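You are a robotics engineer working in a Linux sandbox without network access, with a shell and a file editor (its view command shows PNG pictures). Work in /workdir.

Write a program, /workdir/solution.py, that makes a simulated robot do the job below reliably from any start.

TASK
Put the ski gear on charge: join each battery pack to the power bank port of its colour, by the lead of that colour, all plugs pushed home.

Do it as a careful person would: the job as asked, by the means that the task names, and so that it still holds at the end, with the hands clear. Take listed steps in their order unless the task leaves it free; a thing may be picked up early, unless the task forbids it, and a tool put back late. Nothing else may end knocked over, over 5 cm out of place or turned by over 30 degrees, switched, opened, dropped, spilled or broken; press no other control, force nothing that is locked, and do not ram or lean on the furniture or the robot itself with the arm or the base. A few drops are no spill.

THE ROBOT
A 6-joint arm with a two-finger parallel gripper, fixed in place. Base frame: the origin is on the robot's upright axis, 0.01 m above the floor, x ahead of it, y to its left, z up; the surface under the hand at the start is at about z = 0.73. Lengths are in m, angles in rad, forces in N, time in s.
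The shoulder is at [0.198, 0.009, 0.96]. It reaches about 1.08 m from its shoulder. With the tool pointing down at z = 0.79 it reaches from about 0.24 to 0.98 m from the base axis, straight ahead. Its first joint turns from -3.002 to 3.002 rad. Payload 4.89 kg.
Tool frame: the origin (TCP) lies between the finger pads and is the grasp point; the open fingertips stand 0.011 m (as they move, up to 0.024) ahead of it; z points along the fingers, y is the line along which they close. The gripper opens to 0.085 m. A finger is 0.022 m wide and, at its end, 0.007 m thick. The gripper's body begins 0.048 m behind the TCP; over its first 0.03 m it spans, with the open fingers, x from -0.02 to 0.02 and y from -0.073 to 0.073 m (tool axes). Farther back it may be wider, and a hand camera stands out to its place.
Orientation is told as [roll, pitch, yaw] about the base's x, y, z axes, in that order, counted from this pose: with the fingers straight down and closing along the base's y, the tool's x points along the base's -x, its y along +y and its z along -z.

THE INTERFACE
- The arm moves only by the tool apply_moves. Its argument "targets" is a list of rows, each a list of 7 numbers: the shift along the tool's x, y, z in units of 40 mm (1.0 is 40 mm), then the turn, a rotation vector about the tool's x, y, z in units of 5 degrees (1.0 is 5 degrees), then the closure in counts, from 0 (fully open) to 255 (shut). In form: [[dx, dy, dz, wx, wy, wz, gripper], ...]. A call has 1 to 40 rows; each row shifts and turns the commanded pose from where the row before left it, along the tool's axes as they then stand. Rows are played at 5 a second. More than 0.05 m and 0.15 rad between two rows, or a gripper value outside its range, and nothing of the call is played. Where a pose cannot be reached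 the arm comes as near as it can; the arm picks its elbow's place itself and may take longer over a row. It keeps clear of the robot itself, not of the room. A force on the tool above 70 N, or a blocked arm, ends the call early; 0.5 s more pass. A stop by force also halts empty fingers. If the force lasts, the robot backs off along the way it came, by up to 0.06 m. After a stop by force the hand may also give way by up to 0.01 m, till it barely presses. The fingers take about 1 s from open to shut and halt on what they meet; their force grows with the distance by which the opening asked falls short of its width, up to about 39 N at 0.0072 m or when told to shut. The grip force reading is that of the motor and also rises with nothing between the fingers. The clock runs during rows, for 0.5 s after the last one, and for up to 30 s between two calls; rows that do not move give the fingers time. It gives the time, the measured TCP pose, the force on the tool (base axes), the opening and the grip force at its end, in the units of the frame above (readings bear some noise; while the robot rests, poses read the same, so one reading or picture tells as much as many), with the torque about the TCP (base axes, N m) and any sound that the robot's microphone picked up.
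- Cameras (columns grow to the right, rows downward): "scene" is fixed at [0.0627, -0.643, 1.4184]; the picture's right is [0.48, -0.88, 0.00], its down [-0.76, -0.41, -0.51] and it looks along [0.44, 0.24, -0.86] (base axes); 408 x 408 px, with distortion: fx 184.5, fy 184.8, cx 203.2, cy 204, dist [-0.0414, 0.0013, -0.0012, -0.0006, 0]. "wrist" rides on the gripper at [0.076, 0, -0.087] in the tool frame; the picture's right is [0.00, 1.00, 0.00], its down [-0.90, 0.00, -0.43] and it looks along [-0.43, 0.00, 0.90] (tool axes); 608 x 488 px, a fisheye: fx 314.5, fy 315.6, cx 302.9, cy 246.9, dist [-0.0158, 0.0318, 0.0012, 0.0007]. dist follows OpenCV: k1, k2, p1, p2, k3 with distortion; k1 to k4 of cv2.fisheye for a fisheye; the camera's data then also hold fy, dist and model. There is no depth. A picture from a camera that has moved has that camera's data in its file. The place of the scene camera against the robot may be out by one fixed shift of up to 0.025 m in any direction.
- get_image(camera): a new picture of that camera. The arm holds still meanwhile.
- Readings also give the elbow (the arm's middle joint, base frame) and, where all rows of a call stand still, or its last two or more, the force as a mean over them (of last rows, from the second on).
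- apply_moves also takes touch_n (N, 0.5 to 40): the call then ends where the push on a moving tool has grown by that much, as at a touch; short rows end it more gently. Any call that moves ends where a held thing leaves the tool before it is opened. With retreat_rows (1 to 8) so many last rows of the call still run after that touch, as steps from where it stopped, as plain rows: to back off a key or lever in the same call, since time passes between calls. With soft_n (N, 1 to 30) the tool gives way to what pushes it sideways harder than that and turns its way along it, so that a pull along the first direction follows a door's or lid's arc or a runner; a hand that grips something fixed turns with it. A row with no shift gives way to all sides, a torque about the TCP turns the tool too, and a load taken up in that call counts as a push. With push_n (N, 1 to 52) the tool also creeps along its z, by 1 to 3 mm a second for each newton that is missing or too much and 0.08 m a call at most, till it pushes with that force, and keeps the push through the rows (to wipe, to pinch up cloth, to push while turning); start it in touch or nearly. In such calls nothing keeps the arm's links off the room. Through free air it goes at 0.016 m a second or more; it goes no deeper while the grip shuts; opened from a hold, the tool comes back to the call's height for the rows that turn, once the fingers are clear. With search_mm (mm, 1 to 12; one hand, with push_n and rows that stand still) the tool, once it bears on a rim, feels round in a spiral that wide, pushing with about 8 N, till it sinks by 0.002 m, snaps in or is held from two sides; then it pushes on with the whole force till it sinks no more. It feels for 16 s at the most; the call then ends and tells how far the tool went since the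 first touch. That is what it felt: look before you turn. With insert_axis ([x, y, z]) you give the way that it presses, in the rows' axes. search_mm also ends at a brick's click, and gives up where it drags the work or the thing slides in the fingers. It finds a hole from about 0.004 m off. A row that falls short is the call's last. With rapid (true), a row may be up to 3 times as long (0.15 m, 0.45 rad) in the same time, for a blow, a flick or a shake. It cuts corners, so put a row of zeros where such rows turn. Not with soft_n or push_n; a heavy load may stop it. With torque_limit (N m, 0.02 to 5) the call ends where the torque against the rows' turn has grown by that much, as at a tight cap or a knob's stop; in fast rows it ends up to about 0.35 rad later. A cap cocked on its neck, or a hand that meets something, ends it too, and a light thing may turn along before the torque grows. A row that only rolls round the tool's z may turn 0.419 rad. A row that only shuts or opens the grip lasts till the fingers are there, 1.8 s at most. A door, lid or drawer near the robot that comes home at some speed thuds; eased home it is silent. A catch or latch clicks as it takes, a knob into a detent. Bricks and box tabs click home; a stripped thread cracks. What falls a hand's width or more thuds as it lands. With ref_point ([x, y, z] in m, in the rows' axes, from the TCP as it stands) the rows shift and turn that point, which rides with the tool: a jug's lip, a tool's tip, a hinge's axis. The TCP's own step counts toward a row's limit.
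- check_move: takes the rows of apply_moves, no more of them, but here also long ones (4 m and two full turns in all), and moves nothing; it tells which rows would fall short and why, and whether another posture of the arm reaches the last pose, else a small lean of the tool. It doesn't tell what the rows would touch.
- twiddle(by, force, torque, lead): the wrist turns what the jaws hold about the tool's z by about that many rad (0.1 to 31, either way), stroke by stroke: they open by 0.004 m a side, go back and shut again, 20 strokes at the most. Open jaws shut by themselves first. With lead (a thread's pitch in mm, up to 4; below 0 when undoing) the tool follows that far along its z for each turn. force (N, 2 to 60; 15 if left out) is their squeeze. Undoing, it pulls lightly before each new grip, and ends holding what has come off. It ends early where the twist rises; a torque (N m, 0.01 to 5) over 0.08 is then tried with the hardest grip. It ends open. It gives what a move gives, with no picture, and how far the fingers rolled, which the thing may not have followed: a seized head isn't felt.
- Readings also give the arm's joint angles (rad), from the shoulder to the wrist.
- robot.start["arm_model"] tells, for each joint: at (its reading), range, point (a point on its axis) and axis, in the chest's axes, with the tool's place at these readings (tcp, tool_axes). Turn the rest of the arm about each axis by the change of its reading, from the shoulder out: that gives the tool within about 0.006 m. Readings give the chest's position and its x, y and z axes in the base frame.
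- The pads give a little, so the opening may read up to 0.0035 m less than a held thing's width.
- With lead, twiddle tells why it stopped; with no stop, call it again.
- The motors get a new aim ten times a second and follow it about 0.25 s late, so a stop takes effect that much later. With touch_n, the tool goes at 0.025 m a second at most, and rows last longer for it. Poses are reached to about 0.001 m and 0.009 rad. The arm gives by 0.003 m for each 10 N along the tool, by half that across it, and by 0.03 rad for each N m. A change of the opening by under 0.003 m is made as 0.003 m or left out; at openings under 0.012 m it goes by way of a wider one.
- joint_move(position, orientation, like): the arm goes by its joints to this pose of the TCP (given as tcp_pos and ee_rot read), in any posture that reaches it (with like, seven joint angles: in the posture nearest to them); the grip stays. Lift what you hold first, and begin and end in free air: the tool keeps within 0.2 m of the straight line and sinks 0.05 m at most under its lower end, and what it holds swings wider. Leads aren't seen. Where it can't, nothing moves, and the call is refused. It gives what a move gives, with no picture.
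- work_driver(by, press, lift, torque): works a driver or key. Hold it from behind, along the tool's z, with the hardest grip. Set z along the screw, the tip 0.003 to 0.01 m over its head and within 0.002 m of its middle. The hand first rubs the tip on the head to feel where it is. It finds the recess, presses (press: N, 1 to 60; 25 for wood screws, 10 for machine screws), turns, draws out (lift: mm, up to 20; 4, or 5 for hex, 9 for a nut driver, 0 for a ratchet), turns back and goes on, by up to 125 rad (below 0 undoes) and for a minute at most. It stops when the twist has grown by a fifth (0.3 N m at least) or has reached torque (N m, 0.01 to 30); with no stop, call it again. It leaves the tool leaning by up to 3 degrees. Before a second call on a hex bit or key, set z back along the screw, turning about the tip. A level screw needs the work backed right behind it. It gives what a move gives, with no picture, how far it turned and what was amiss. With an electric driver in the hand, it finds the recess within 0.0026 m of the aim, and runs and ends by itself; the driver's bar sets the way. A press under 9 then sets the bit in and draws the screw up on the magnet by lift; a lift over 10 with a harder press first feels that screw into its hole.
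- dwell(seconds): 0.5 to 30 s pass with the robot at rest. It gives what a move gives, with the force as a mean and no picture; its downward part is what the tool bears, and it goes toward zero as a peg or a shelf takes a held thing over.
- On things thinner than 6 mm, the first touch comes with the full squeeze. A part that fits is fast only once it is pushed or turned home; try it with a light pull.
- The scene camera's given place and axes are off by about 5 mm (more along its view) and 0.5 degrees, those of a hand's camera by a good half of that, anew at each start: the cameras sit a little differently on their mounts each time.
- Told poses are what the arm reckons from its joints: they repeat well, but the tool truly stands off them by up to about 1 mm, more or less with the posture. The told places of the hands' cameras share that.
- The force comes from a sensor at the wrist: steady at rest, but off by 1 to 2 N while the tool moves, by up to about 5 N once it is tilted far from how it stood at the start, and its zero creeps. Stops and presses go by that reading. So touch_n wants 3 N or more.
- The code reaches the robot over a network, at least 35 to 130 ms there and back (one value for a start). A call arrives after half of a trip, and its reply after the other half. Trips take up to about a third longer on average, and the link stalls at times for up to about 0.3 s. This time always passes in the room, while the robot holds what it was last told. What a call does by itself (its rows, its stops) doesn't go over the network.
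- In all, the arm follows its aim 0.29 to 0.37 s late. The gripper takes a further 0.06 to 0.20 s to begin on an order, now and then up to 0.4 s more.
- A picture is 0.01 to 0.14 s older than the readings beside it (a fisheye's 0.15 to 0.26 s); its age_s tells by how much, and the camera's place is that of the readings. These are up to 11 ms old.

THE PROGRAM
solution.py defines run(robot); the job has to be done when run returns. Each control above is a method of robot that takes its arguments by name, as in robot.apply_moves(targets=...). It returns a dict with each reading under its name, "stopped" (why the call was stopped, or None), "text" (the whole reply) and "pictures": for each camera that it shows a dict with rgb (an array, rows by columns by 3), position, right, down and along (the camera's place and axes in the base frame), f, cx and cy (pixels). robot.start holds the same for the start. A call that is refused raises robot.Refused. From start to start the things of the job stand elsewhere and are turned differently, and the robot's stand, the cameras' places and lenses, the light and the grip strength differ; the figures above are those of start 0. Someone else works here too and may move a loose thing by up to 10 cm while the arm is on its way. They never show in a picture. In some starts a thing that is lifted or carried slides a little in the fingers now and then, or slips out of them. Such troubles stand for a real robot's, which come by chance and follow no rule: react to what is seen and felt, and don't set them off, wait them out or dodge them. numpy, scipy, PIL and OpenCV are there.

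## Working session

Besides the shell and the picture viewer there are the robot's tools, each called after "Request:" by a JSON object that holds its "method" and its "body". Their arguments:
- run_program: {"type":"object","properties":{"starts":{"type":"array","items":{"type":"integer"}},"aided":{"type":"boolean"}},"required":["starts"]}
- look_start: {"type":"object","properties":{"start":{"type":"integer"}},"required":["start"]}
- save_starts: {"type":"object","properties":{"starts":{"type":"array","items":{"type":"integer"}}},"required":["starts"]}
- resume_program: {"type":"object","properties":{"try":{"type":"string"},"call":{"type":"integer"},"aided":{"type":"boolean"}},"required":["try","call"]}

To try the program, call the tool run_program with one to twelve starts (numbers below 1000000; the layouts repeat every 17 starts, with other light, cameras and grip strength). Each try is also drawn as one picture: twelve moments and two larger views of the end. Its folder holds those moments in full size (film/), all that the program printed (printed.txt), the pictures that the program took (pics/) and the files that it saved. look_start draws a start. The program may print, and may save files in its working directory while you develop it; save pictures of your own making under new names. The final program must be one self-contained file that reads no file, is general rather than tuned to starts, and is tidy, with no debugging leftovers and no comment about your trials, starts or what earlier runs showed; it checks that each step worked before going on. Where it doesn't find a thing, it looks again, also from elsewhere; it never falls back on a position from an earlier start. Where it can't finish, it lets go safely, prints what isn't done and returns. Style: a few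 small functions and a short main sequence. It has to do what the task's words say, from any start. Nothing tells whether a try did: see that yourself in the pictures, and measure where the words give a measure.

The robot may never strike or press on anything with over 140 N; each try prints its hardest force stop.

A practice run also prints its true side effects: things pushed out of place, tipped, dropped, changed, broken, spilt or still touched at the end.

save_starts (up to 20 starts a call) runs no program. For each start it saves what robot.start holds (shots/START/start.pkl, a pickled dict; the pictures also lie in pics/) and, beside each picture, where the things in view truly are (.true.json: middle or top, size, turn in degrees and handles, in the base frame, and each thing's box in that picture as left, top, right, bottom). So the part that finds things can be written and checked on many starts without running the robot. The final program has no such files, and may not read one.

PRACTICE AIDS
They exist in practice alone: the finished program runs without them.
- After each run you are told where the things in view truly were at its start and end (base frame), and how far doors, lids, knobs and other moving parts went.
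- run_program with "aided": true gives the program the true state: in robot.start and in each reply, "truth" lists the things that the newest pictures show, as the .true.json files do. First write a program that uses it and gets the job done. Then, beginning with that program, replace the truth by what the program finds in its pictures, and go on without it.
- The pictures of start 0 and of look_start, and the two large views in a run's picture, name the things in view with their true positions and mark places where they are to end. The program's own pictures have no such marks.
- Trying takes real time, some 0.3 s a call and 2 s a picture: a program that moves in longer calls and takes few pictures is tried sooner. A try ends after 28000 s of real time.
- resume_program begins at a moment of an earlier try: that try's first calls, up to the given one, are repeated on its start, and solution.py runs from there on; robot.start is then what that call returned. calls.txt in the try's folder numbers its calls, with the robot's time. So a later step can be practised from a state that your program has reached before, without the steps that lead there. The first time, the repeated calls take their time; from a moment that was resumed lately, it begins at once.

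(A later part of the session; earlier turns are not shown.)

```bash
cd /workdir && head -c 29000 parts/c_act.py
```

```text
# ---- Room for the hand

def plug_grip(lean):
    """The hand's pose on a plug, with the fingertips just clear of the table."""
    sin, cos = np.sin(lean), np.cos(lean)
    return hand_pose((0, 0.001 - FINGERTIP * sin, FINGERTIP * cos + 0.011 * sin - 0.0059), 0, lean)


GRIPS = [plug_grip(lean) for lean in (0.45, 0.58, 0.7)]
CORD_GRIP = hand_pose((0, -0.002, FINGERTIP - 0.004), 0, 0.1)
HOLDS = (("flat", 0), ("round", 0), ("round", np.pi / 4), ("round", np.pi / 2))
PARKED = np.array([0, -0.165, 0.006])
FREE = 70


def within(points, low, high):
    return np.all((points > low) & (points < high), axis=-1)


def level(pose):
    """The pose without its roll or a slight pitch, and not under the table."""
    x, y, z = pose[:3, 3]
    return frame((x, y, max(z, 0.0055)), x=np.arcsin(pose[2, 1]) * (abs(pose[2, 1]) > 0.05), z=heading_of(pose[:3, 1]))


def backed(hand, distance):
    return hand @ frame(-UP * distance)


def obstacles(scene, colour, pose, size, without=None):
    """The points of the leads, but for those of one colour in a box, and the points of all that does not give way."""
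    alike = {"yellow", "orange"} if colour in ("yellow", "orange") else {colour}
    loose = np.vstack([cloud[~(within(carry(inv(pose), cloud), -size / 2, size / 2) & (other in alike))]
                       for other, cloud in scene.clouds.items() if other != without])
    loose = loose[loose[:, 1] + 0.5 * loose[:, 2] < -0.015]
    stiff = [lattice((-0.3, 0, 0), (0.3, 0, 0.1), 0.005), lattice((-0.3, -0.008, 0), (0.3, -0.008, 0.015), 0.005)]
    for socket in scene.seated.values():
        stiff += [socket + lattice((-0.008, -0.04, -0.006), (0.008, 0, 0.006), 0.004),
                  loose[norm(loose - socket + INWARD * 0.04, axis=1) < 0.03]]
    return loose, np.vstack(stiff)


def crowding(hand, opening, loose, stiff):
    """How much is in the way of a hand that comes down along its fingers."""
    def count(points, boxes):
        local = carry(inv(hand), points)
        local[:, 1] = abs(local[:, 1]) - opening / 2
        return sum(within(local, low, high).sum() for low, high in boxes)

    mouth = [((-0.012, -1, -1), (0.012, 0.007, 0.04)), ((-0.026, -1, -1), (0, -0.005, 0.04))]
    rest = [((-0.014, -1, -1), (0.014, 0.016, 0.02)), ((-0.02, -1, -1), (0.02, 0.045, -0.017)), ((0, -1, -1), (0.1, 0.025, -0.065))]
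    return count(loose, mouth) + 5 * count(stiff, mouth + rest)


def plug_crowding(scene, plug):
    """How hard it is to grip a plug where it lies."""
    others = obstacles(scene, plug.colour, plug.pose, np.add(BODY[plug.kind], (0.009, 0.022, 0.022)))
    awkward = plug.pose[1, 1] < -0.55 or plug.misfit >= 1
    return crowding(level(plug.pose) @ GRIPS[0], BODY[plug.kind][0] + 0.01, *others) + 1000 * awkward


def free_place(scene, plug, along):
    """A place in the parking row with room round it and within the reach of the plug's lead, and how bad it is."""
    loose, stiff = obstacles(scene, plug.colour, plug.pose @ frame(-INWARD * 0.06), np.array([0.026, 0.17, 0.03]), plug.colour)
    ends = [place - INWARD * 0.04 for (colour, _), place in scene.seated.items() if colour == plug.colour]
    for other in scene.plugs.values():
        if other.colour == plug.colour and other is not plug:
            loose = np.vstack([loose, carry(other.pose, lattice((-0.008, -0.03, -0.006), (0.008, 0.02, 0.006), 0.002))])

    def cost(place):
        strain = sum(max(norm(place - INWARD * 0.045 - end) - 0.23, 0) for end in ends)
        return crowding(frame(place) @ GRIPS[0], 0.04, loose, stiff) + 10000 * strain + 2000 * norm(place - wish)

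    wish = PARKED + ALONG * np.clip(along, -0.24, 0.24)
    place = min(wish + lattice((-0.08, -0.02, 0), (0.08, 0.04, 0), 0.01), key=cost)
    return frame(place), cost(place)


def lane_move(scene, lead, lane):
    """The free place for a lead that is nearest to its lane, and how bad it is to move the lead there now."""
    points = np.vstack(list(scene.clouds.values()))
    foreign = points[(cKDTree(lead.points).query(points)[0] > 0.014) & (points[:, 1] < -0.05), 0]
    cost, x = min(((abs(foreign - x) < 0.04).sum() + 1000 * abs(x - lane), x) for x in np.arange(-0.28, 0.21, 0.005))
    for other in scene.leads:
        if other is not lead and within(other.points - lead.points[:, None], (-0.003, -0.003, 0.001), (0.003, 0.003, 1)).any():
            cost += np.interp(other.pose[1, 3], (-0.15, -0.1), (400, 60))
    return frame((x, PARKED[1], 0)), cost


def pinch_crowding(scene, colour, pose):
    return crowding(pose @ CORD_GRIP, 0.014, *obstacles(scene, colour, pose, np.array([0.012, 0.06, 0.024])))


def middle_pinches(scene, lead):
    """Hand poses on the middle of a lead, best first."""
    options = [(pinch_crowding(scene, lead.colour, pose) + 10 * abs(number - 30), pose)
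               for plug in lead.plugs for number, pose in list(enumerate(plug.cord))[22:]]
    debug("cord", [int(option[0]) for option in options])
    return [pose @ frame(z=turn) @ CORD_GRIP for _, pose in sorted(options, key=lambda option: option[0])[:5]
            for turn in (0, np.pi)[::1 if pose[1, 1] > 0 else -1]]


def pinches(scene, plug, place):
    """Pairs of hand poses that draw a plug toward a place by its cord, first those that disturb the least."""
    raised = np.vstack([cloud[cloud[:, 2] > 0.016] for cloud in scene.clouds.values()])
    raised, options = cKDTree(raised[:, :2]), []
    for number, pose in list(enumerate(plug.cord))[3:28]:
        goal = place @ frame(-INWARD * (0.023 + 0.005 * number))
        if pose[1, 1] < -0.55:
            pose, goal = pose @ frame(z=np.pi), goal @ frame(z=np.copysign(np.pi / 2, pose[0, 1]))
        swept = raised.query_ball_point(np.linspace(pose[:2, 3], goal[:2, 3], 12)[3:], 0.015, return_length=True).max()
        options.append((pinch_crowding(scene, plug.colour, pose) + 3 * swept + 2 * number, pose @ CORD_GRIP, goal @ CORD_GRIP))
    debug("cord", [int(option[0]) for option in options])
    return [option[1:] for option in sorted(options, key=lambda option: option[0])]


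# ---- Handling

def come_over(arm, hand, opening):
    arm.closure = 255 * (1 - opening / 0.0853)
    if not arm.move(frame(UP * 0.03) @ backed(hand, 0.09), backed(hand, 0.06)):
        raise Failed("the hand cannot get there")


def relax(arm, idle):
    """Give way till the hand neither pushes nor pulls."""
    for _ in range(3):
        load = arm.force - idle
        if norm(load) > 2:
            arm.shift(load * (0.00012, 0.00027, 0.00018) - UP * load[1] * 0.00003, step=0.004)


def grip_at(arm, hand):
    """Feel down along the fingers, take the weight off them and shut them."""
    idle = arm.force
    arm.move(backed(hand, 0.004), step=0.005, touch_n=5)
    debug("down", (inv(hand) @ arm.pose)[:3, 3] * 1000, bool(arm.reading["stopped"]), arm.force)
    if apart(hand, arm.pose) > 0.008:
        raise Failed("something is under the fingers")
    arm.move(hand, step=0.002)
    debug("bottom", (inv(hand) @ arm.pose)[:3, 3] * 1000, arm.force - idle)
    relax(arm, idle)
    arm.open_to(0)
    if arm.reading["gripper_width"] < 0.0006:
        raise Failed("the fingers shut on nothing")


def let_go(arm):
    """Open and lift; where a cord has caught on a finger, go down again and give it slack."""
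    arm.open_to(max(arm.reading["gripper_width"], 0.006) + 0.007)
    for _ in range(4):
        low = arm.pose
        if low[2, 3] > 0.15:
            return
        if arm.move(backed(low, 0.03), frame(UP * 0.05) @ backed(low, 0.06), step=0.005, touch_n=6) or not arm.reading["stopped"]:
            return
        pull = arm.force * (1, 1, 0) + INWARD
        debug("FAILED snag", arm.force)
        arm.move(frame(UP * 0.003) @ low, step=0.005, touch_n=12)
        arm.shift(0.02 * pull / norm(pull), step=0.005, touch_n=6)


def pick_plug(arm, plug, grip):
    """Look once more from close by, and grip the plug by its sides."""
    come_over(arm, level(plug.pose) @ grip, BODY[plug.kind][0] + 0.01)
    again = fit_plug([arm.look()], plug, (0.002, 0.002, 0.0005, 0.02, 0.02, 0.1))
    debug("hover", again.misfit, (inv(plug.pose) @ again.pose)[:3, 3] * 1000)
    if again.misfit > max(0.3, plug.misfit + 0.15):
        raise Failed("the plug is no longer there")
    moved = apart(again.pose, plug.pose) > 0.0025 or abs(again.pose[:3, 1] @ plug.pose[:3, 0]) > 0.06
    grip_at(arm, level(again.pose if moved else plug.pose) @ grip)
    debug("grip", arm.reading["gripper_width"], plug.kind)


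def lay_down(arm, hand):
    if arm.reading["gripper_width"] > 0.002:
        arm.move(backed(hand, max(arm.pose[2, 3] - hand[2, 3], 0.02)), backed(hand, 0.002), step=0.005, touch_n=5)


def lift_lead(arm, scene, lead, place):
    """Lift a lead by its middle, so that others slide off it. Set its plugs down near the rack and trail them to the place."""
    def route(hand):
        up = [lead.pose @ frame((0, *step)) for step in ((0.005, 0.05), (0.04, 0.13), (0.08, 0.18), (0.13, 0.215))]
        down = [place @ frame((0, *step)) for step in ((0.235, 0.215), (0.15, 0.16), (0.085, 0.09), (0.045, 0.025), (0, 0.005))]
        return [pose @ inv(lead.pose) @ hand for pose in up + down]

    hand = next((hand for hand in middle_pinches(scene, lead) if arm.reaches(backed(hand, 0.12), hand, *route(hand)[:-1])), None)
    if hand is None:
        raise Failed("the cord cannot be reached")
    come_over(arm, hand, 0.014)
    grip_at(arm, hand)
    debug("pinched", arm.reading["gripper_width"], arm.pose[:3, 3] * 1000)
    arm.move(*route(hand), step=0.005, touch_n=6)


def draw_plug(arm, scene, plug, place):
    """Take a hemmed-in plug by its cord and draw it to a place: over loose leads, but under joined ones."""
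    for hand, goal in pinches(scene, plug, place)[:8]:
        if arm.reaches(backed(hand, 0.12), hand, goal):
            break
    else:
        raise Failed("the cord cannot be reached")
    come_over(arm, hand, 0.014)
    grip_at(arm, hand)
    debug("pinched", arm.reading["gripper_width"], arm.pose[:3, 3] * 1000)
    lift = frame(UP * (0.007 if scene.seated else 0.035))
    if not arm.move(lift @ arm.pose, lift @ goal, frame(UP * 0.035) @ goal, frame(UP * 0.006) @ goal, step=0.005, touch_n=5):
        back = (hand - arm.pose)[:3, 3] * (1, 1, 0)
        arm.shift(back * 0.02 / max(norm(back), 0.02), step=0.005, touch_n=5)


def check_held(arm, plug, grip):
    """The plug's pose in the hand. Only its front half shows against a clear ground."""
    view, width, meant = arm.look(), arm.reading["gripper_width"], arm.pose @ inv(grip)
    view.unhidden[:], view.coloured[:] = True, False
    view.unhidden[:int(view.pixels(meant[:3, 3])[1])] = False
    ways = [fit_plug([view], Plug(plug.colour, kind, meant, roll), (0.002, 0, 0.003, 0, 0, 0)) for kind, roll in HOLDS
            if kind == plug.kind and abs(BODY[kind][0] * np.cos(roll) + BODY[kind][2] * np.sin(roll) - width) < 0.0008]
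    if not ways:
        raise Failed("the plug is not in the fingers")
    seen = min(ways, key=lambda way: way.misfit)
    x, _, z = (inv(meant) @ seen.pose)[:3, 3]
    debug("held", seen.misfit, debug_pose(inv(meant) @ seen.pose), "true", debug_true(arm, seen))
    if seen.misfit > 0.25 or abs(z) > 0.003:
        raise Failed("the plug sits askew")
    return inv(grip) @ frame((x, 0, z - np.clip(z, -0.0004, 0.0004)))


def push_home(arm, most, most_at_rim):
    """Push in short steps, giving way sideways, till the plug goes no deeper. True if it has gone in at all."""
    idle, friction, touched, arm.sounds = arm.force, 0, 0, arm.sounds.replace("snap", "")
    debug_start = arm.pose[1, 3]
    for _ in range(16):
        x, y, z = arm.force - idle
        debug("   push", (arm.pose[1, 3] - debug_start) * 1000, arm.force - idle, arm.sounds)
        if "snap" not in arm.sounds:
            touched, friction = arm.pose[1, 3] if friction < 3 else touched, -y
        entered = "snap" in arm.sounds or arm.pose[1, 3] - touched > 0.0013
        if -y > (np.clip(friction + 8, 20, most) if entered else most_at_rim):
            break
        arm.play(arm.rows([frame((x * 0.00012, 0.002, z * 0.0002 - 0.0001)) @ arm.pose], 0.0011))
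    relax(arm, idle)
    return entered


def insert(arm, plug, grip, socket, detour):
    """Bring the held plug over the other cords into its socket, trying a little aside if need be. True if it snaps in."""
    def bring(*poses):
        if not arm.move(*poses, step=0.005, touch_n=10):
            raise Failed("the plug did not get to its socket")

    def hand(*offset):
        return frame(socket - INWARD * TIP + offset) @ inv(held)

    before = frame((socket[0] - 0.05 * np.sign(socket[0]) * (plug.kind == "round"), -0.1, 0.06), x=-0.25) @ GRIPS[0]
    bring(backed(arm.pose, 0.06), frame(ALONG * detour) @ before, before)
    for aside, rise in ((0, 0.0003), (0, 0.0016), (0, -0.001), (0.0015, 0.0003), (-0.0015, 0.0003)):
        held = check_held(arm, plug, grip)
        bring(hand(0, -0.025, 0.022), hand(0, -0.007, 0.02), hand(aside, -0.005, rise))
        arm.move(hand(aside, -0.002, rise), step=0.005)
        debug("before", debug_true(arm, Plug(plug.colour, plug.kind, frame(socket - INWARD * TIP)), True), arm.force)
        if push_home(arm, CFG["most"], 21):
            debug("after", debug_true(arm, Plug(plug.colour, plug.kind, frame(socket + INWARD * HOME)), True), arm.force)
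            return "snap" in arm.sounds
        arm.move(hand(0, -0.008, rise), step=0.003)
        bring(hand(0, -0.012, 0.022), before)
    raise Failed("the plug did not go in")


def grip_for(arm, socket):
    """The hand leans more for a socket at the edge of its reach."""
    return next((grip for grip in GRIPS if arm.reaches(frame(socket + UP * 0.02) @ grip)), GRIPS[-1])


def plug_in(arm, plug, socket, spare, roll, detour):
    """A plug that cannot go in is laid on the spare place, and tipped by the roll if it stands on its side."""
    grip = grip_for(arm, socket)
    debug("lean", [i for i, g in enumerate(GRIPS) if g is grip])
    pick_plug(arm, plug, grip)
    try:
        return insert(arm, plug, grip, socket, detour)
    except Failed:
        if plug.kind == "flat" and abs(arm.reading["gripper_width"] - BODY["flat"][2]) < 0.0008:
            spare = spare @ frame(UP * 0.014, y=roll)
        lay_down(arm, spare @ grip)
        raise


def press_again(arm, socket):
    """With the fingers round its cord, push on the back of a plug that is in its socket but may not be home."""
    beside = frame(socket + INWARD * (HOME - 0.004)) @ grip_for(arm, socket)
    come_over(arm, beside, 0.026)
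    if not arm.move(beside, frame((0, -0.031, -0.003)) @ beside, step=0.005, touch_n=6):
        raise Failed("the fingers cannot get behind the plug")
    arm.open_to(0.0055)
    push_home(arm, 46, 46)
    arm.shift(-INWARD * 0.002)
    arm.open_to(0.02)
    return arm.move(beside, step=0.005, touch_n=6) or "snap" in arm.sounds


# ---- The job

def attempt(step, arm, *arguments):
    """Do a step and let go. Gives what the step gave, or None if it failed."""
    try:
        return step(arm, *arguments)
    except Failed as failure:
        debug("FAILED", failure)
        return None
    finally:
        let_go(arm)


def lay_out(arm, sockets):
    """Part the leads and lay them side by side, farther from the rack than the joined ones will reach."""
    order = sorted(COLOURS, key=lambda colour: max(sockets[colour, kind][0] for kind in BODY))
    lanes, tries = dict(zip(order, np.linspace(-0.21, 0.19, len(order)))), Counter()
    for _ in range(CFG["rounds"]):
        scene, moves = Scene(arm, sockets, FRONT_ROW + BACK_ROW), []
        for lead in scene.leads:
            place, cost = lane_move(scene, lead, lanes[lead.colour])
            tidy = lead.pose[1, 1] > 0.97 and apart(*[plug.pose for plug in lead.plugs]) > 0.028
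            if tries[lead.colour] < 3 and not (tidy and apart(lead.pose, place) < 0.025):
                moves.append((cost + 50 * tries[lead.colour], lead, place))
        debug("astray", len(scene.plugs), [(lead.colour, int(cost), debug_pose(lead.pose), int(1000 * place[0, 3])) for cost, lead, place in moves])
        if not moves:
            return
        cost, lead, place = min(moves, key=lambda move: move[0])
        debug("shift", lead.colour, "lead", int(cost))
        attempt(lift_lead, arm, scene, lead, place)
        tries[lead.colour] += 1


def advance(arm, scene, end, socket, tries):
    """Do the next thing that one end of a lead needs. True if it is home then."""
    if end in scene.seated:
        debug("FAILED repress", end[0][0] + end[1][0])
        return press_again(arm, socket)
    if end not in scene.plugs and tries % 3 == 0:
        raise Failed("the plug was not found")
    plug = scene.plugs.get(end) or trace_plug(scene, *end)
    spare, _ = free_place(scene, plug, plug.pose[0, 3])
    debug("==", plug.colour, plug.kind, plug.misfit, debug_pose(plug.pose), "crowd", plug_crowding(scene, plug), "true", debug_true(arm, plug))
    if plug_crowding(scene, plug) > FREE * (1 + 1.5 * (tries % 3)) or not arm.reaches(level(plug.pose) @ GRIPS[0]):
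        debug("shift", plug.colour, plug.kind, debug_pose(plug.pose), "to", spare[:2, 3] * 1000, "crowd", plug_crowding(scene, plug))
        return draw_plug(arm, scene, plug, spare)
    other = scene.plugs.get((plug.colour, "round"), plug)
    detour = max(other.pose[0, 3] + 0.08 - socket[0], 0) * (other is not plug and other.pose[0, 3] < socket[0] + 0.03)
    return plug_in(arm, plug, socket, spare, 0.8 * (-1) ** tries, detour)


def join_all(arm, sockets):
    """Work from the outer packs inward, putting off an end that gives trouble. Gives the ends left loose."""
    packs = {colour: sockets[colour, "round"][0] for colour in COLOURS}
    ends = sorted(sockets, key=lambda end: (packs[end[0]] > 0, -abs(packs[end[0]]), -sockets[end][0]))
    tries, pushed, aside = Counter(), set(), 0
    while True:
        scene = Scene(arm, sockets, FRONT_ROW, aside)
        pushed = set() if "pop" in arm.sounds else pushed - set(scene.plugs)
        arm.sounds = ""
        loose = [end for end in ends if end not in pushed or end not in scene.seated]
        end = min(loose, key=lambda end: tries[end] // 3, default=None)
        if end is None or tries[end] >= 9 or sum(tries.values()) >= CFG["cycles"]:
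            return loose
        aside = 0.035 * (-1) ** tries[end]
        if attempt(advance, arm, scene, end, sockets[end], tries[end]):
            pushed, aside = pushed | {end}, 0
        tries[end] += 1


def run(robot):
    arm = Arm(robot)
    try:
        sockets = survey_rack(arm)
    except Failed as failure:
        print(f"Not done: no lead is plugged in, since {failure}.")
        return
    debug_rack(arm, sockets)
    lay_out(arm, sockets)
    loose = join_all(arm, sockets)
    if loose:
        print("Not done: these plugs are not home:", ", ".join(" ".join(end) for end in loose[:CFG["cycles"]]))
    else:
        print("All ten plugs are home.")
```

```bash
cd /workdir && cat parts/z_debug.py; cat build.sh; cd dev; for f in sm.py top.py lg.py ed.py crop.py st.py; do echo "## $f"; cat $f; done
```

```text
import pickle as _pickle, time as _time
np.set_printoptions(precision=2, suppress=True, linewidth=200)
_LOG = []
_STATE = {"n": 0, "truth": {}, "live": False}


def debug(*a):
    line = f"[{_STATE['n']}] " + " ".join(f"{x:.4g}" if isinstance(x, float) else str(x) for x in a)
    if _STATE["live"]:
        open("log.txt", "a").write(line + "\n")
    elif not _STATE.get("quiet"):
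        print(line)


class _Spy:
    def __init__(self, robot):
        self._r = robot; self.start = robot.start; self.Refused = robot.Refused
        for t in robot.start.get("truth", []) or []: _STATE["truth"][t["name"]] = t

    def __getattr__(self, name):
        def call(**kw):
            r = getattr(self._r, name)(**kw)
            _STATE["n"] += 1
            for t in r.get("truth", []) or []: _STATE["truth"][t["name"]] = t
            if name == "get_image":
                _pickle.dump({"pic": r["pictures"][kw["camera"]], "truth": r.get("truth"), "reading": _STATE.get("last"), "note": _STATE.get("note")}, open(f"v{_STATE['n']:04d}.pkl", "wb"))
                debug("|picture", kw["camera"])
            elif name == "check_move":
                if "short" in r["text"]: debug("|check", r["text"][:140])
            else:
                _STATE["last"] = {k: v for k, v in r.items() if k not in ("pictures", "truth")}
                usual = ("time", "tcp_pos", "ee_rot", "contact_force", "torque", "gripper_width", "grasp_force", "joint", "elbow", "chest", "truth", "mean force")
                extra = [l for l in r["text"].split("\n") if not l.startswith(usual)]
                debug("|" + name, len(kw.get("targets", [])), {k: v for k, v in kw.items() if k not in ("targets", "insert_axis")} or "", "t", r["time"], r["tcp_pos"], "F", r["contact_force"], "w", r["gripper_width"], r["grasp_force"], *[e[:90] for e in extra])
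            if r.get("heard") and r["heard"] != "snap": debug("HEARD", r["heard"])
            return r
        return call


_run = run


def run(robot):
    _STATE["live"] = True; debug(_os.getcwd(), CFG)
    t, c = _time.time(), _time.process_time()
    try:
        _run(_Spy(robot))
    finally:
        debug("real", _time.time() - t, "cpu", _time.process_time() - c)


def debug_pose(pose):
    return f"{(pose[:3, 3] * 1000).round(1)}{Rotation.from_matrix(pose[:3, :3]).as_euler('yxz', degrees=True)[[1, 0, 2]].round()}".replace("  ", " ").replace("  ", " ")


def debug_true(arm, plug, look=False):
    if look: arm.look()
    t = _STATE["truth"].get(f"{plug.colour} {plug.kind} plug")
    if not t: return ""
    true = inv(arm.origin) @ frame(t["centre"], x=np.radians(t.get("tilt", 90) - 90), z=np.radians(t.get("yaw", 0))) @ frame((0, -0.001, 0))
    return debug_pose(inv(plug.pose) @ true)


def debug_rack(arm, sockets):
    _pickle.dump((arm.origin, sockets, arm.mount), open("rack.pkl", "wb"))


def debug_scene(scene):
    _pickle.dump(scene.seated, open(f"s{_STATE['n']:04d}.pkl", "wb"))
    open(f"n{_STATE['n']:04d}_{len(scene.views)}", "w")
    debug("scene", len(scene.seated))


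import os as _os


def debug_hang(arm, route):
    arm.move(*route[:5], step=0.005, touch_n=6)
    cv2.imwrite(f"h{_STATE['n']:04d}.png", arm.robot._r.get_image(camera="scene")["pictures"]["scene"]["rgb"][..., ::-1])
    _STATE["n"] += 1
cd /workdir; cat parts/a_head.py parts/b_see.py parts/c_act.py parts/z_debug.py parts/cfg.py > solution.py; python -c "import solution"
## sm.py
import sys,re,glob
num=lambda s:[float(x) for x in re.findall(r'-?\d+\.?\d*(?:e-?\d+)?',s)]
for d in sorted(glob.glob('/workdir/runs/'+sys.argv[1]),key=lambda d:int(d.split('start')[-1])):
    out=[]
    for l in open(d+'/log.txt'):
        m=re.match(r'\[(\d+)\] +(\S+) (.*)',l)
        if not m: continue
        w=m[3].split()
        if m[2]=='scene': out.append(f'|{m[1]}')
        elif m[2]=='astray' and w[0]!='10': out.append(f'only{w[0]}')
        elif m[2]=='shift': out.append(f'>{w[0][0]}{w[1][0]}'+(f'({w[-1]})' if float(w[-1])>50 else ''))
        elif m[2]=='==': c=int(w[w.index('crowd')+1]); out.append(f'{w[0][0]}{w[1][0]}'+(f'({c})' if c>30 else ''))
        elif m[2]=='before': out.append('.')
        elif m[2]=='after': out.append('IN')
        elif m[2] in('FAILED','HEARD'): out.append('<'+m[3].replace('the plug ','')[:26]+'>')
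        elif m[2]=='real': out.append('cpu'+w[-1])
        elif 'out of reach' in l and float(re.search(r', (\S+)\] F',l)[1])<0.9: out.append('R!')
    print(d.split('start')[-1]+':',' '.join(out).replace(' . IN','+').replace(' |','|'))
## top.py
# top.py cols scale run:n,n ...   top-down mosaic (z=3mm plane) of the scan
from data import *
ims=[]; sc=float(sys.argv[2])
X,Y=np.meshgrid(np.arange(.33,-.35,-.001/sc),np.arange(-.37,.01,.001/sc)); P=np.dstack([X,Y,0*X+.004])
for a in sys.argv[3:]:
    r,ii=a.split(':'); d,rack,sockets,mount,fs=next(runs(r)); ss=sorted(glob.glob(d+'/s[0-9]*.pkl'))
    for i in ii.split(','):
        n=int(ss[int(i)][-8:-4]) if abs(int(i))<25 else int(i)
        vs=[S.View(load(f)['pic'],rack,mount) for f in [f for f in fs if int(f[-8:-4])<=n][-nviews(d,n):]]
        best=np.full(X.shape,9.); im=np.zeros((*X.shape,3),np.uint8)
        for v in vs:
            px=v.pixels(P).astype(np.float32); ok=cv2.remap(cv2.morphologyEx(v.unhidden.astype(np.uint8),cv2.MORPH_CLOSE,np.ones((15,15))),px,None,cv2.INTER_NEAREST)>0
            c=abs(X-v.pose[0,3])+4*abs(v.pose[1,3]+.12)+9*~ok; m=c<best; best[m]=c[m]
            im[m]=cv2.remap(v.rgb[...,::-1].astype(np.uint8),px,None,cv2.INTER_LINEAR)[m]
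        cv2.putText(im,f'{d.split("start")[1]}:{n}',(5,15),0,.5,(255,255,255),2); ims.append(im)
cols=int(sys.argv[1])
while len(ims)%cols: ims.append(ims[0]*0)
cv2.imwrite('/workdir/dev/a.png',np.vstack([np.hstack(ims[j:j+cols]) for j in range(0,len(ims),cols)]))
## lg.py
import sys,re,glob
# compact log: lg.py run [from] [to] [regex]
d=glob.glob('/workdir/runs/'+sys.argv[1])[0]; a=int(sys.argv[2]) if len(sys.argv)>2 else 0; b=int(sys.argv[3]) if len(sys.argv)>3 else 1e9
pat=sys.argv[4] if len(sys.argv)>4 else '.'
acc=''
for l in open(d+'/log.txt'):
    m=re.match(r'\[(\d+)\] (.*)',l)
    if not m or '|' in l or not a<=int(m[1])<=b: continue
    p=re.match(r'\s+push (\S+) \[\s*(\S+)\s+(\S+)\s+(\S+)\s*\] ?(.*)',m[2])
    if p: acc+=f' {float(p[1]):.1f}/{-float(p[3]):.0f}'+('*' if 'snap' in p[5] else ''); last=p; continue
    if acc:
        if re.search(pat,'push'): print('   push',acc,'Fxz',last[2],last[4])
        acc=''
    if m[2].startswith(('cord','scene')) or not re.search(pat,m[2]): continue
    print(re.sub(r'(\d)\.([ \]])',r'\1\2',re.sub(r' +',' ',l.rstrip())).replace('[ ','[')[:170])
## ed.py

class Ed:
    def __init__(s,p): s.p='/workdir/'+p; s.t=open(s.p).read()
    def sub(s,a,b):
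        assert s.t.count(a)==1,(s.t.count(a),a); s.t=s.t.replace(a,b); open(s.p,'w').write(s.t)
    def span(s,a,b,new): i=s.t.index(a); s.sub(s.t[i:s.t.index(b,i) if b else None],new)
## crop.py
# crop.py cols scale box run:n,n ...
import sys,glob,pickle,cv2,numpy as np
cols,s=int(sys.argv[1]),float(sys.argv[2]); x0,y0,x1,y1=eval(sys.argv[3]); ims=[]
for a in sys.argv[4:]:
    r,ii=a.split(':'); d=glob.glob('/workdir/runs/'+r)[0]
    for i in ii.split(','):
        f=[f for f in sorted(glob.glob(d+'/v*.pkl')) if int(f[-8:-4])<=int(i)][-1]
        im=pickle.load(open(f,'rb'))['pic']['rgb'][y0:y1,x0:x1,::-1]; im=cv2.resize(im,None,fx=s,fy=s,interpolation=cv2.INTER_AREA if s<1 else cv2.INTER_CUBIC)
        cv2.putText(im,f'{d.split("start")[1]}:{int(f[-8:-4])}',(5,15),0,.5,(255,255,255),2); ims.append(im)
while len(ims)%cols: ims.append(ims[0]*0)
cv2.imwrite('/workdir/dev/a.png',np.vstack([np.hstack(ims[j:j+cols]) for j in range(0,len(ims),cols)]))
## st.py
import sys,re,glob,numpy as np
num=lambda s:[float(x) for x in re.findall(r'-?\d+\.?\d*(?:e-?\d+)?',s)]
for d in sorted(glob.glob('/workdir/runs/'+sys.argv[1])):
    out=[];cur=None
    for l in open(d+'/log.txt'):
        m=re.match(r'\[(\d+)\] +(\S+) (.*)',l)
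        if not m: continue
        if m[2]=='grip': cur={'n':m[1],'k':m[3].split()[1][0],'p':[], 'tries':0}; out.append(cur)
        elif cur is not None and m[2] in('held','before','after'):
            cur.setdefault(m[2],num(m[3])); cur['tries']+=m[2]=='before'
            if m[2]=='before': cur['p']=[]
        elif cur is not None and m[2]=='push' and 'snap' not in l: cur['p'].append(-num(m[3])[2])
    out=[c for c in out if 'before' in c and c['p']]
    print(d.split('start')[-1],'z',' '.join(f"{c['held'][3]:.1f}"+(f"/{c['held'][3]+c['held'][9]:.1f}" if len(c['held'])>9 and len(sys.argv)>2 else '')+'!'*(c['tries']-1) for c in out),'F',' '.join(f"{max(c['p']):.0f}" for c in out))
```

```bash
cd /workdir/dev && python3 sm.py '017*'; nproc; ls ../runs | tail -20
```

```text
0: |42 >gl|80 >bl|117 >ol(53)|152 >ol(90)|187 >rl(70)|222 >ol(129)|257 >rl(130)|292 >yl|329 >gl(163)|364 >gl(130)|399|413 rf(1003) >rf(1003)|435 rf(362) >rf(362)|460 rf+|503 rr+|547 of+|592 or+|635 yf+|678 yr(1589) >yr(1589) <the cord cannot be reached>|693 yr <sits askew>|723 yr+ <snag [ 3.18 -0.44 -3.9 ]>|769 gr+|812 gf+|856 br+|898 bf+|940 cpu136.9
3: |42 >rl|80 >ol|118 >yl|153 >gl(69)|191 >gl|226 >ol(96)|261 >rl(89)|296 >yl(127)|331 >bl(128)|366 >rl(386)|401 >ol(129)|436|450 rf+|493 rr+|537 of+|581 or+|623 yf+|665 yr+|708 gr+|749 gf+|791 br+|833 bf+|875 cpu115.7
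5: |42 >yl|79 >ol|114 >rl|150 >ol(90)|185 >bl(114)|220 >gl(412)|257 >gl(155)|292 >gl(126)|327|341 rf+|384 rr+|428 of+|471 or+|512 yf+|555 yr+ <snag [ 1.42  0.52 -2.6 ]>|599 gr+|642 gf+|685 br+|727 bf+|770 cpu97.64
6: |42 >yl|79 >ol|117 >rl <the fingers shut on nothin>|148 >rl(68)|183 >bl(74)|218 >gl|256 >ol(119)|291 >ol(123)|326|340 rf(256) >rf(256)|364 rf+|407 rr+|451 of+|494 or+|536 yf+|579 yr <something is under the fin>|600 yr+ <snag [ 2.61 -0.67 -3.7 ]>|646 gr+|688 gf(51) <sits askew>|717 gf(36)+|763 br+|806 bf+|848 cpu113.4
11: |42 >gl|77 >bl|113 >ol|153 >rl <the fingers shut on nothin>|184 >yl|221 >rl(65)|256 >ol(110) <the cord cannot be reached>|291 >ol(162) <the cord cannot be reached>|326|340 rf+|383 rr+|426 of+|469 or+|511 yf+|554 yr(608) >yr(608)|580 yr+|624 gr+|666 gf(236) >gf(236)|688 gf(256) >gf(256)|713 gf(218) <sits askew>|743 br+|786 bf+|829 gf+|871 cpu117
13: |42 >bl|79 >ol|117 >gl|153 >rl(60)|188 >yl|223 >rl(65)|258 >ol(90)|294 >ol(109)|329|343 rf+|388 rr+|432 of+|475 or+ <snag [ 1.95 -1.01 -3.5 ]>|519 yf+|564 yr(1000) >yr(1000)|588 yr+|631 gr+|674 gf <is not in the fingers>|703 gf(232) >gf(232)|726 gf+|768 br+|809 bf(50)+|851 cpu117.8
14: |42 >bl|79 >gl|114 >ol|149 >rl(68)|184 >yl|219 >yl(60)|254 >ol(81)|289 >rl(55)|324 >bl(91)|359 >bl(100)|394 >ol(150)|430|444 rf+|488 rr+|532 of+|576 or+|617 yf <is not in the fingers>|644 yf <is no longer there>|664 yf <is no longer there>|684 yr+|727 gr+|769 gf+|811 br(423) >br(423)|833 br+|875 bf+|917 yf(2549) >yf(2549)|943 yf(3247) >yf(3247)|969 yf(2619) >yf(2619)|994 yf(2309) >yf(2309)|1020 yf(2260) >yf(2260)|1046 cpu162.7
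16: |42 >yl|79 >gl|116 >bl|154 >rl(320) <the fingers shut on nothin>|185 >rl(368)|221 >ol(67)|256 >rl(105)|292 >ol(60)|327 >ol(150)|362|376 rf <thud, thud>+|420 rr+|464 of(105) >of(105)|486 of(80) <is no longer there>|506 of(97) <is no longer there>|526 or <is no longer there>|546 or+|588 <was not found>|603 <was not found>|618 <was not found>|633 <was not found>|648 <was not found>|663 <was not found>|678 gr+|719 gf(63) <sits askew>|748 gf+|791 br+|833 bf+|875 cpu178.6
2
014_start2
014_start3
014_start4
014_start6
015_start14
015_start16
015_start4
015_start6
016_start14
016_start16
016_start4
016_start6
017_start0
017_start11
017_start13
017_start14
017_start16
017_start3
017_start5
017_start6
```

```bash
cd /workdir/dev && python3 top.py 4 0.58 '017*t16:42,79,116,154,185,221,256,292,327,362,376,420' && python3 lg.py '017*t16' 0 420 'astray|shift|FAILED|HEARD'
```

```text
[42] astray 10 [('red', 318, '[-96.2 -135.2 0 ][0 0 -7]', -270), ('orange', 348, '[-192.3 -114.6 0 ][0 0 31]', -255), ('yellow', 1, '[-39.6 -52.4 0 ][0 0 -0]', -9), ('gre
[42] shift yellow lead 1
[79] astray 10 [('red', 318, '[-96.2 -135.1 0 ][0 0 -8]', -270), ('orange', 348, '[-192.3 -114.5 0 ][0 0 31]', -260), ('green', 19, '[170.1 -115.3 0 ][0 0 -20]', 190), ('
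[79] shift green lead 19
[116] astray 10 [('red', 319, '[-96.2 -135.3 0 ][0 0 -8]', -270), ('orange', 347, '[-192.3 -114.6 0 ][0 0 31]', -255), ('blue', 8, '[81.7 -49.6 0 ][0 0 12]', 90)]
[116] shift blue lead 8
[154] astray 10 [('red', 320, '[-96.2 -135.4 0 ][0 0 -8]', -270), ('orange', 347, '[-192.3 -114.8 0 ][0 0 31]', -255)]
[154] shift red lead 320
[159] FAILED the fingers shut on nothing
[185] astray 10 [('red', 368, '[-97.4 -140.3 0 ][0 0 -6]', -270), ('orange', 382, '[-192.4 -114.4 0 ][0 0 30]', -255)]
[185] shift red lead 368
[221] astray 10 [('orange', 67, '[-182.8 -109.2 0 ][0 0 29]', -149)]
[221] shift orange lead 67
[256] astray 10 [('red', 105, '[-259.6 -172.5 0 ][0 0 -3]', -104), ('orange', 145, '[-165.1 -174.4 0 ][0 0 5]', -114)]
[256] shift red lead 105
[292] astray 10 [('orange', 60, '[-165 -174.5 0 ][0 0 5]', -214)]
[292] shift orange lead 60
[327] astray 10 [('orange', 150, '[-200.5 -168.3 0 ][0 0 -6]', -260)]
[327] shift orange lead 150
[362] astray 10 []
[385] HEARD thud, thud
```

View /workdir/dev/a.png

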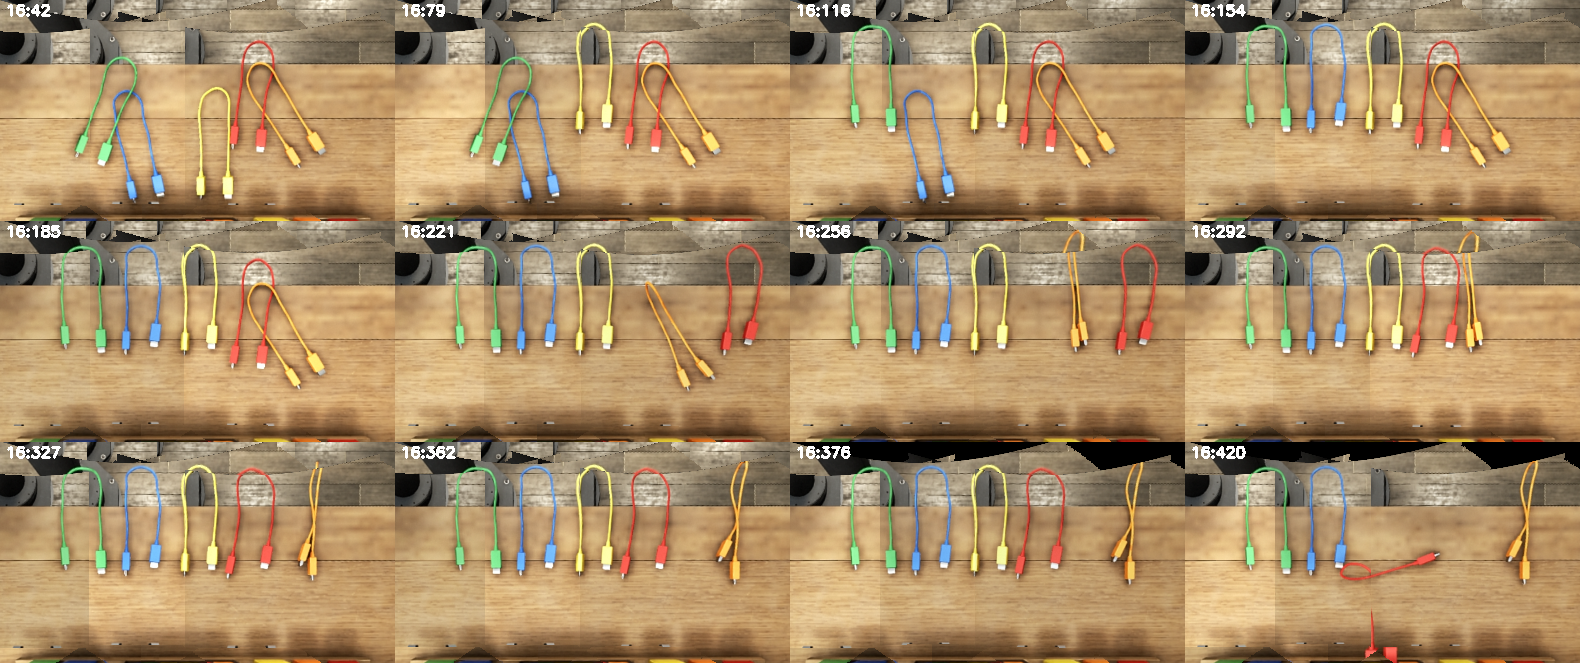

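```bash
cd /workdir/dev && sed -n '/^\[376\]/,/^\[392\]/p' ../runs/017_start16/log.txt | cut -c1-220; ls ../runs/017_start16/film | head -20; python3 crop.py 3 0.85 0,0,608,488 '017*t16:381,388,416'
```

```text
[376] |picture wrist
[376] scene 0
[376] == red flat 0.05385 [-128.3 -176.1 6. ][ 2. -1. -11.] crowd 0 true [-0.2 -0.3 0.6][-2. 1. 0.]
[378] lean [0]
[379] |apply_moves 17  t 822.2 [0.567, -0.391, 0.8114] F [0.7, -2.2, 0.9] w 0.0269 0
[380] |picture wrist
[380] hover 0.02957 [-0.32 -0.42 -0.01]
[381] |apply_moves 15 {'touch_n': 5} t 826.1 [0.5636, -0.4137, 0.7598] F [0.3, -1.9, 1.9] w 0.0269 0
[381] down [ 0.77  0.2  -3.58] False [-0.17  1.92  1.9 ]
[382] |apply_moves 5  t 827.8 [0.5633, -0.4164, 0.7577] F [0.1, -2.0, 1.6] w 0.0269 0.1
[382] bottom [-0.76  0.25 -0.51] [ 0.59 -0.24  0.7 ]
[383] |apply_moves 3  t 829.5 [0.5633, -0.4164, 0.7578] F [0.2, -2.5, 1.6] w 0.0171 30.1
[383] grip 0.0171 flat
[384] |apply_moves 40 {'touch_n': 10} t 838.2 [0.4592, -0.4781, 0.8122] F [0.5, -1.8, 0.4] w 0.0171 29.8
[385] |apply_moves 16 {'touch_n': 10} t 842.1 [0.4438, -0.5056, 0.8121] F [-0.4, -1.1, 0.0] w 0.0171 29.6 heard: thud, thud
[385] HEARD thud, thud
[386] |picture wrist
[386] held 0.04666 [-0.3 0. -0.5][ 0. -0. -0.] true [ 0.4 -0.7 0.7][ 0. -0. 0.]
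[387] |apply_moves 20 {'touch_n': 10} t 847 [0.4483, -0.5693, 0.7967] F [0.1, -2.4, 1.6] w 0.0168 30.2
[388] |apply_moves 4  t 848.5 [0.4491, -0.5729, 0.7957] F [0.1, -0.9, 1.5] w 0.0168 30.5
[389] |picture wrist
[389] before [-0.4 -2.1 -0.4][0. 0. 0.] [-0.04  0.9   1.5 ]
[389]    push 0 [0. 0. 0.] thud, thud
[390] |apply_moves 2  t 849.7 [0.4485, -0.5742, 0.7957] F [0.0, -1.4, 1.5] w 0.0168 29.9
[390]    push 1.258 [0.13 0.49 0.  ] thud, thud
[391] |apply_moves 2  t 850.8 [0.449, -0.5763, 0.7954] F [0.0, -1.8, 1.0] w 0.0168 30.2
[391]    push 3.386 [ 0.16  0.89 -0.5 ] thud, thud
[392] |apply_moves 2  t 851.9 [0.4496, -0.5775, 0.7967] F [0.3, 2.2, 3.5] w 0.0168 29.3
00_0s.png
01_48s.png
02_90s.png
03_165s.png
04_279s.png
05_393s.png
06_624s.png
07_818s.png
08_1010s.png
09_1245s.png
10_1466s.png
11_1713s.png
```

View /workdir/dev/a.png

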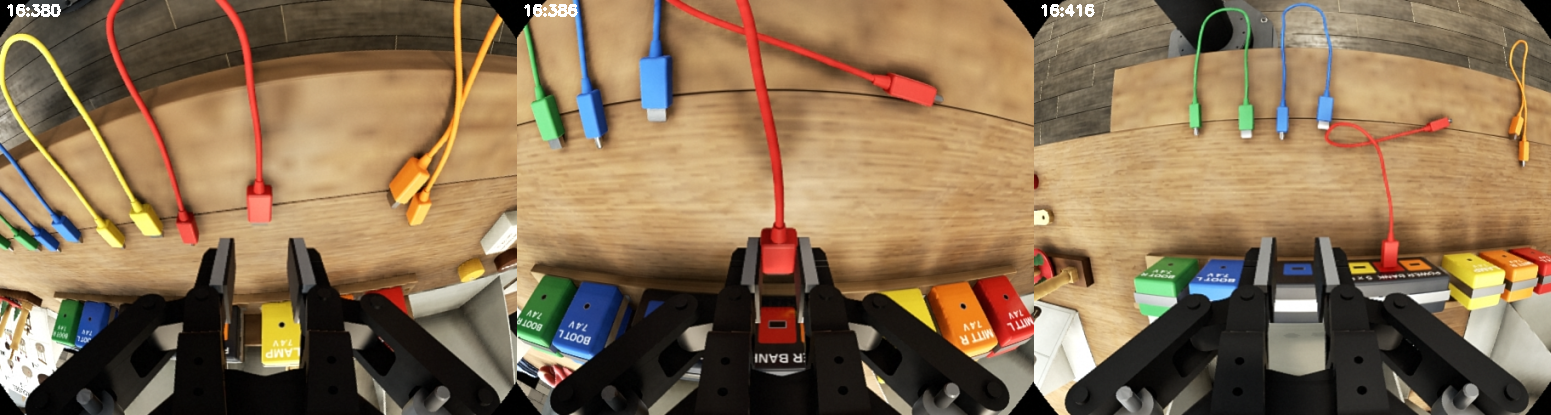

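```bash
cd /workdir/dev && python3 top.py 4 0.58 '017*t3:450,493,537,581,623,665,708,749' '017*t5:341,384,428,471,512,555,599,642'
```

```text
(no output)
```

View /workdir/dev/a.png

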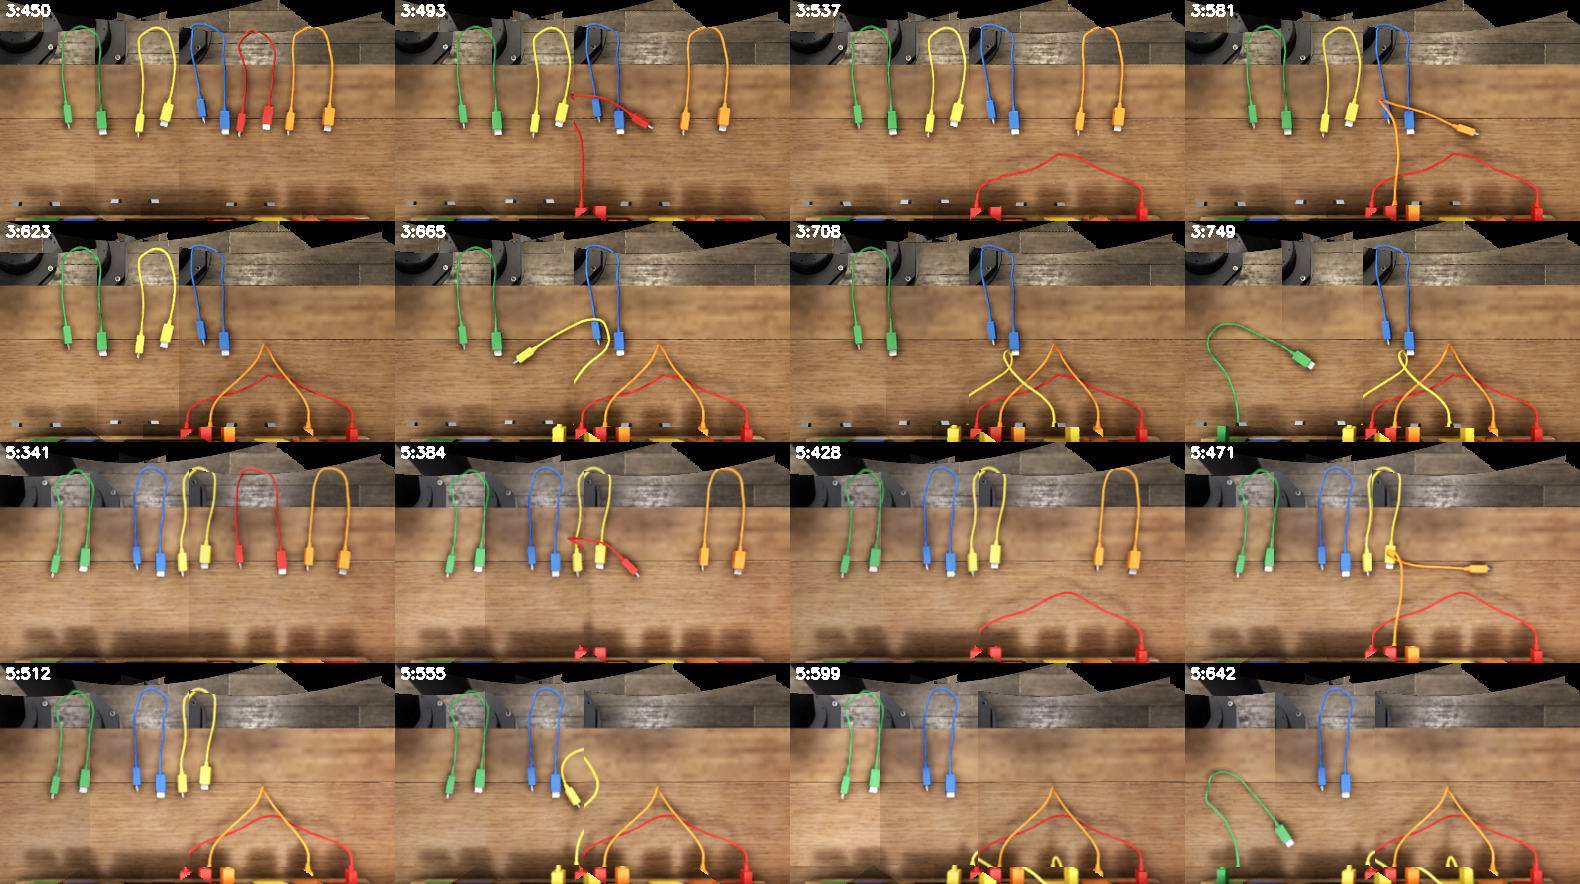

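```bash
cd /workdir/dev && python3 top.py 6 0.4 '017*t0:460,503,547,592,635,678' '017*t6:364,407,451,494,536,579' '017*t11:340,383,426,469,511,554' '017*t13:343,388,432,475,519,564' '017*t14:444,488,532,576,617,644'
```

```text
(no output)
```

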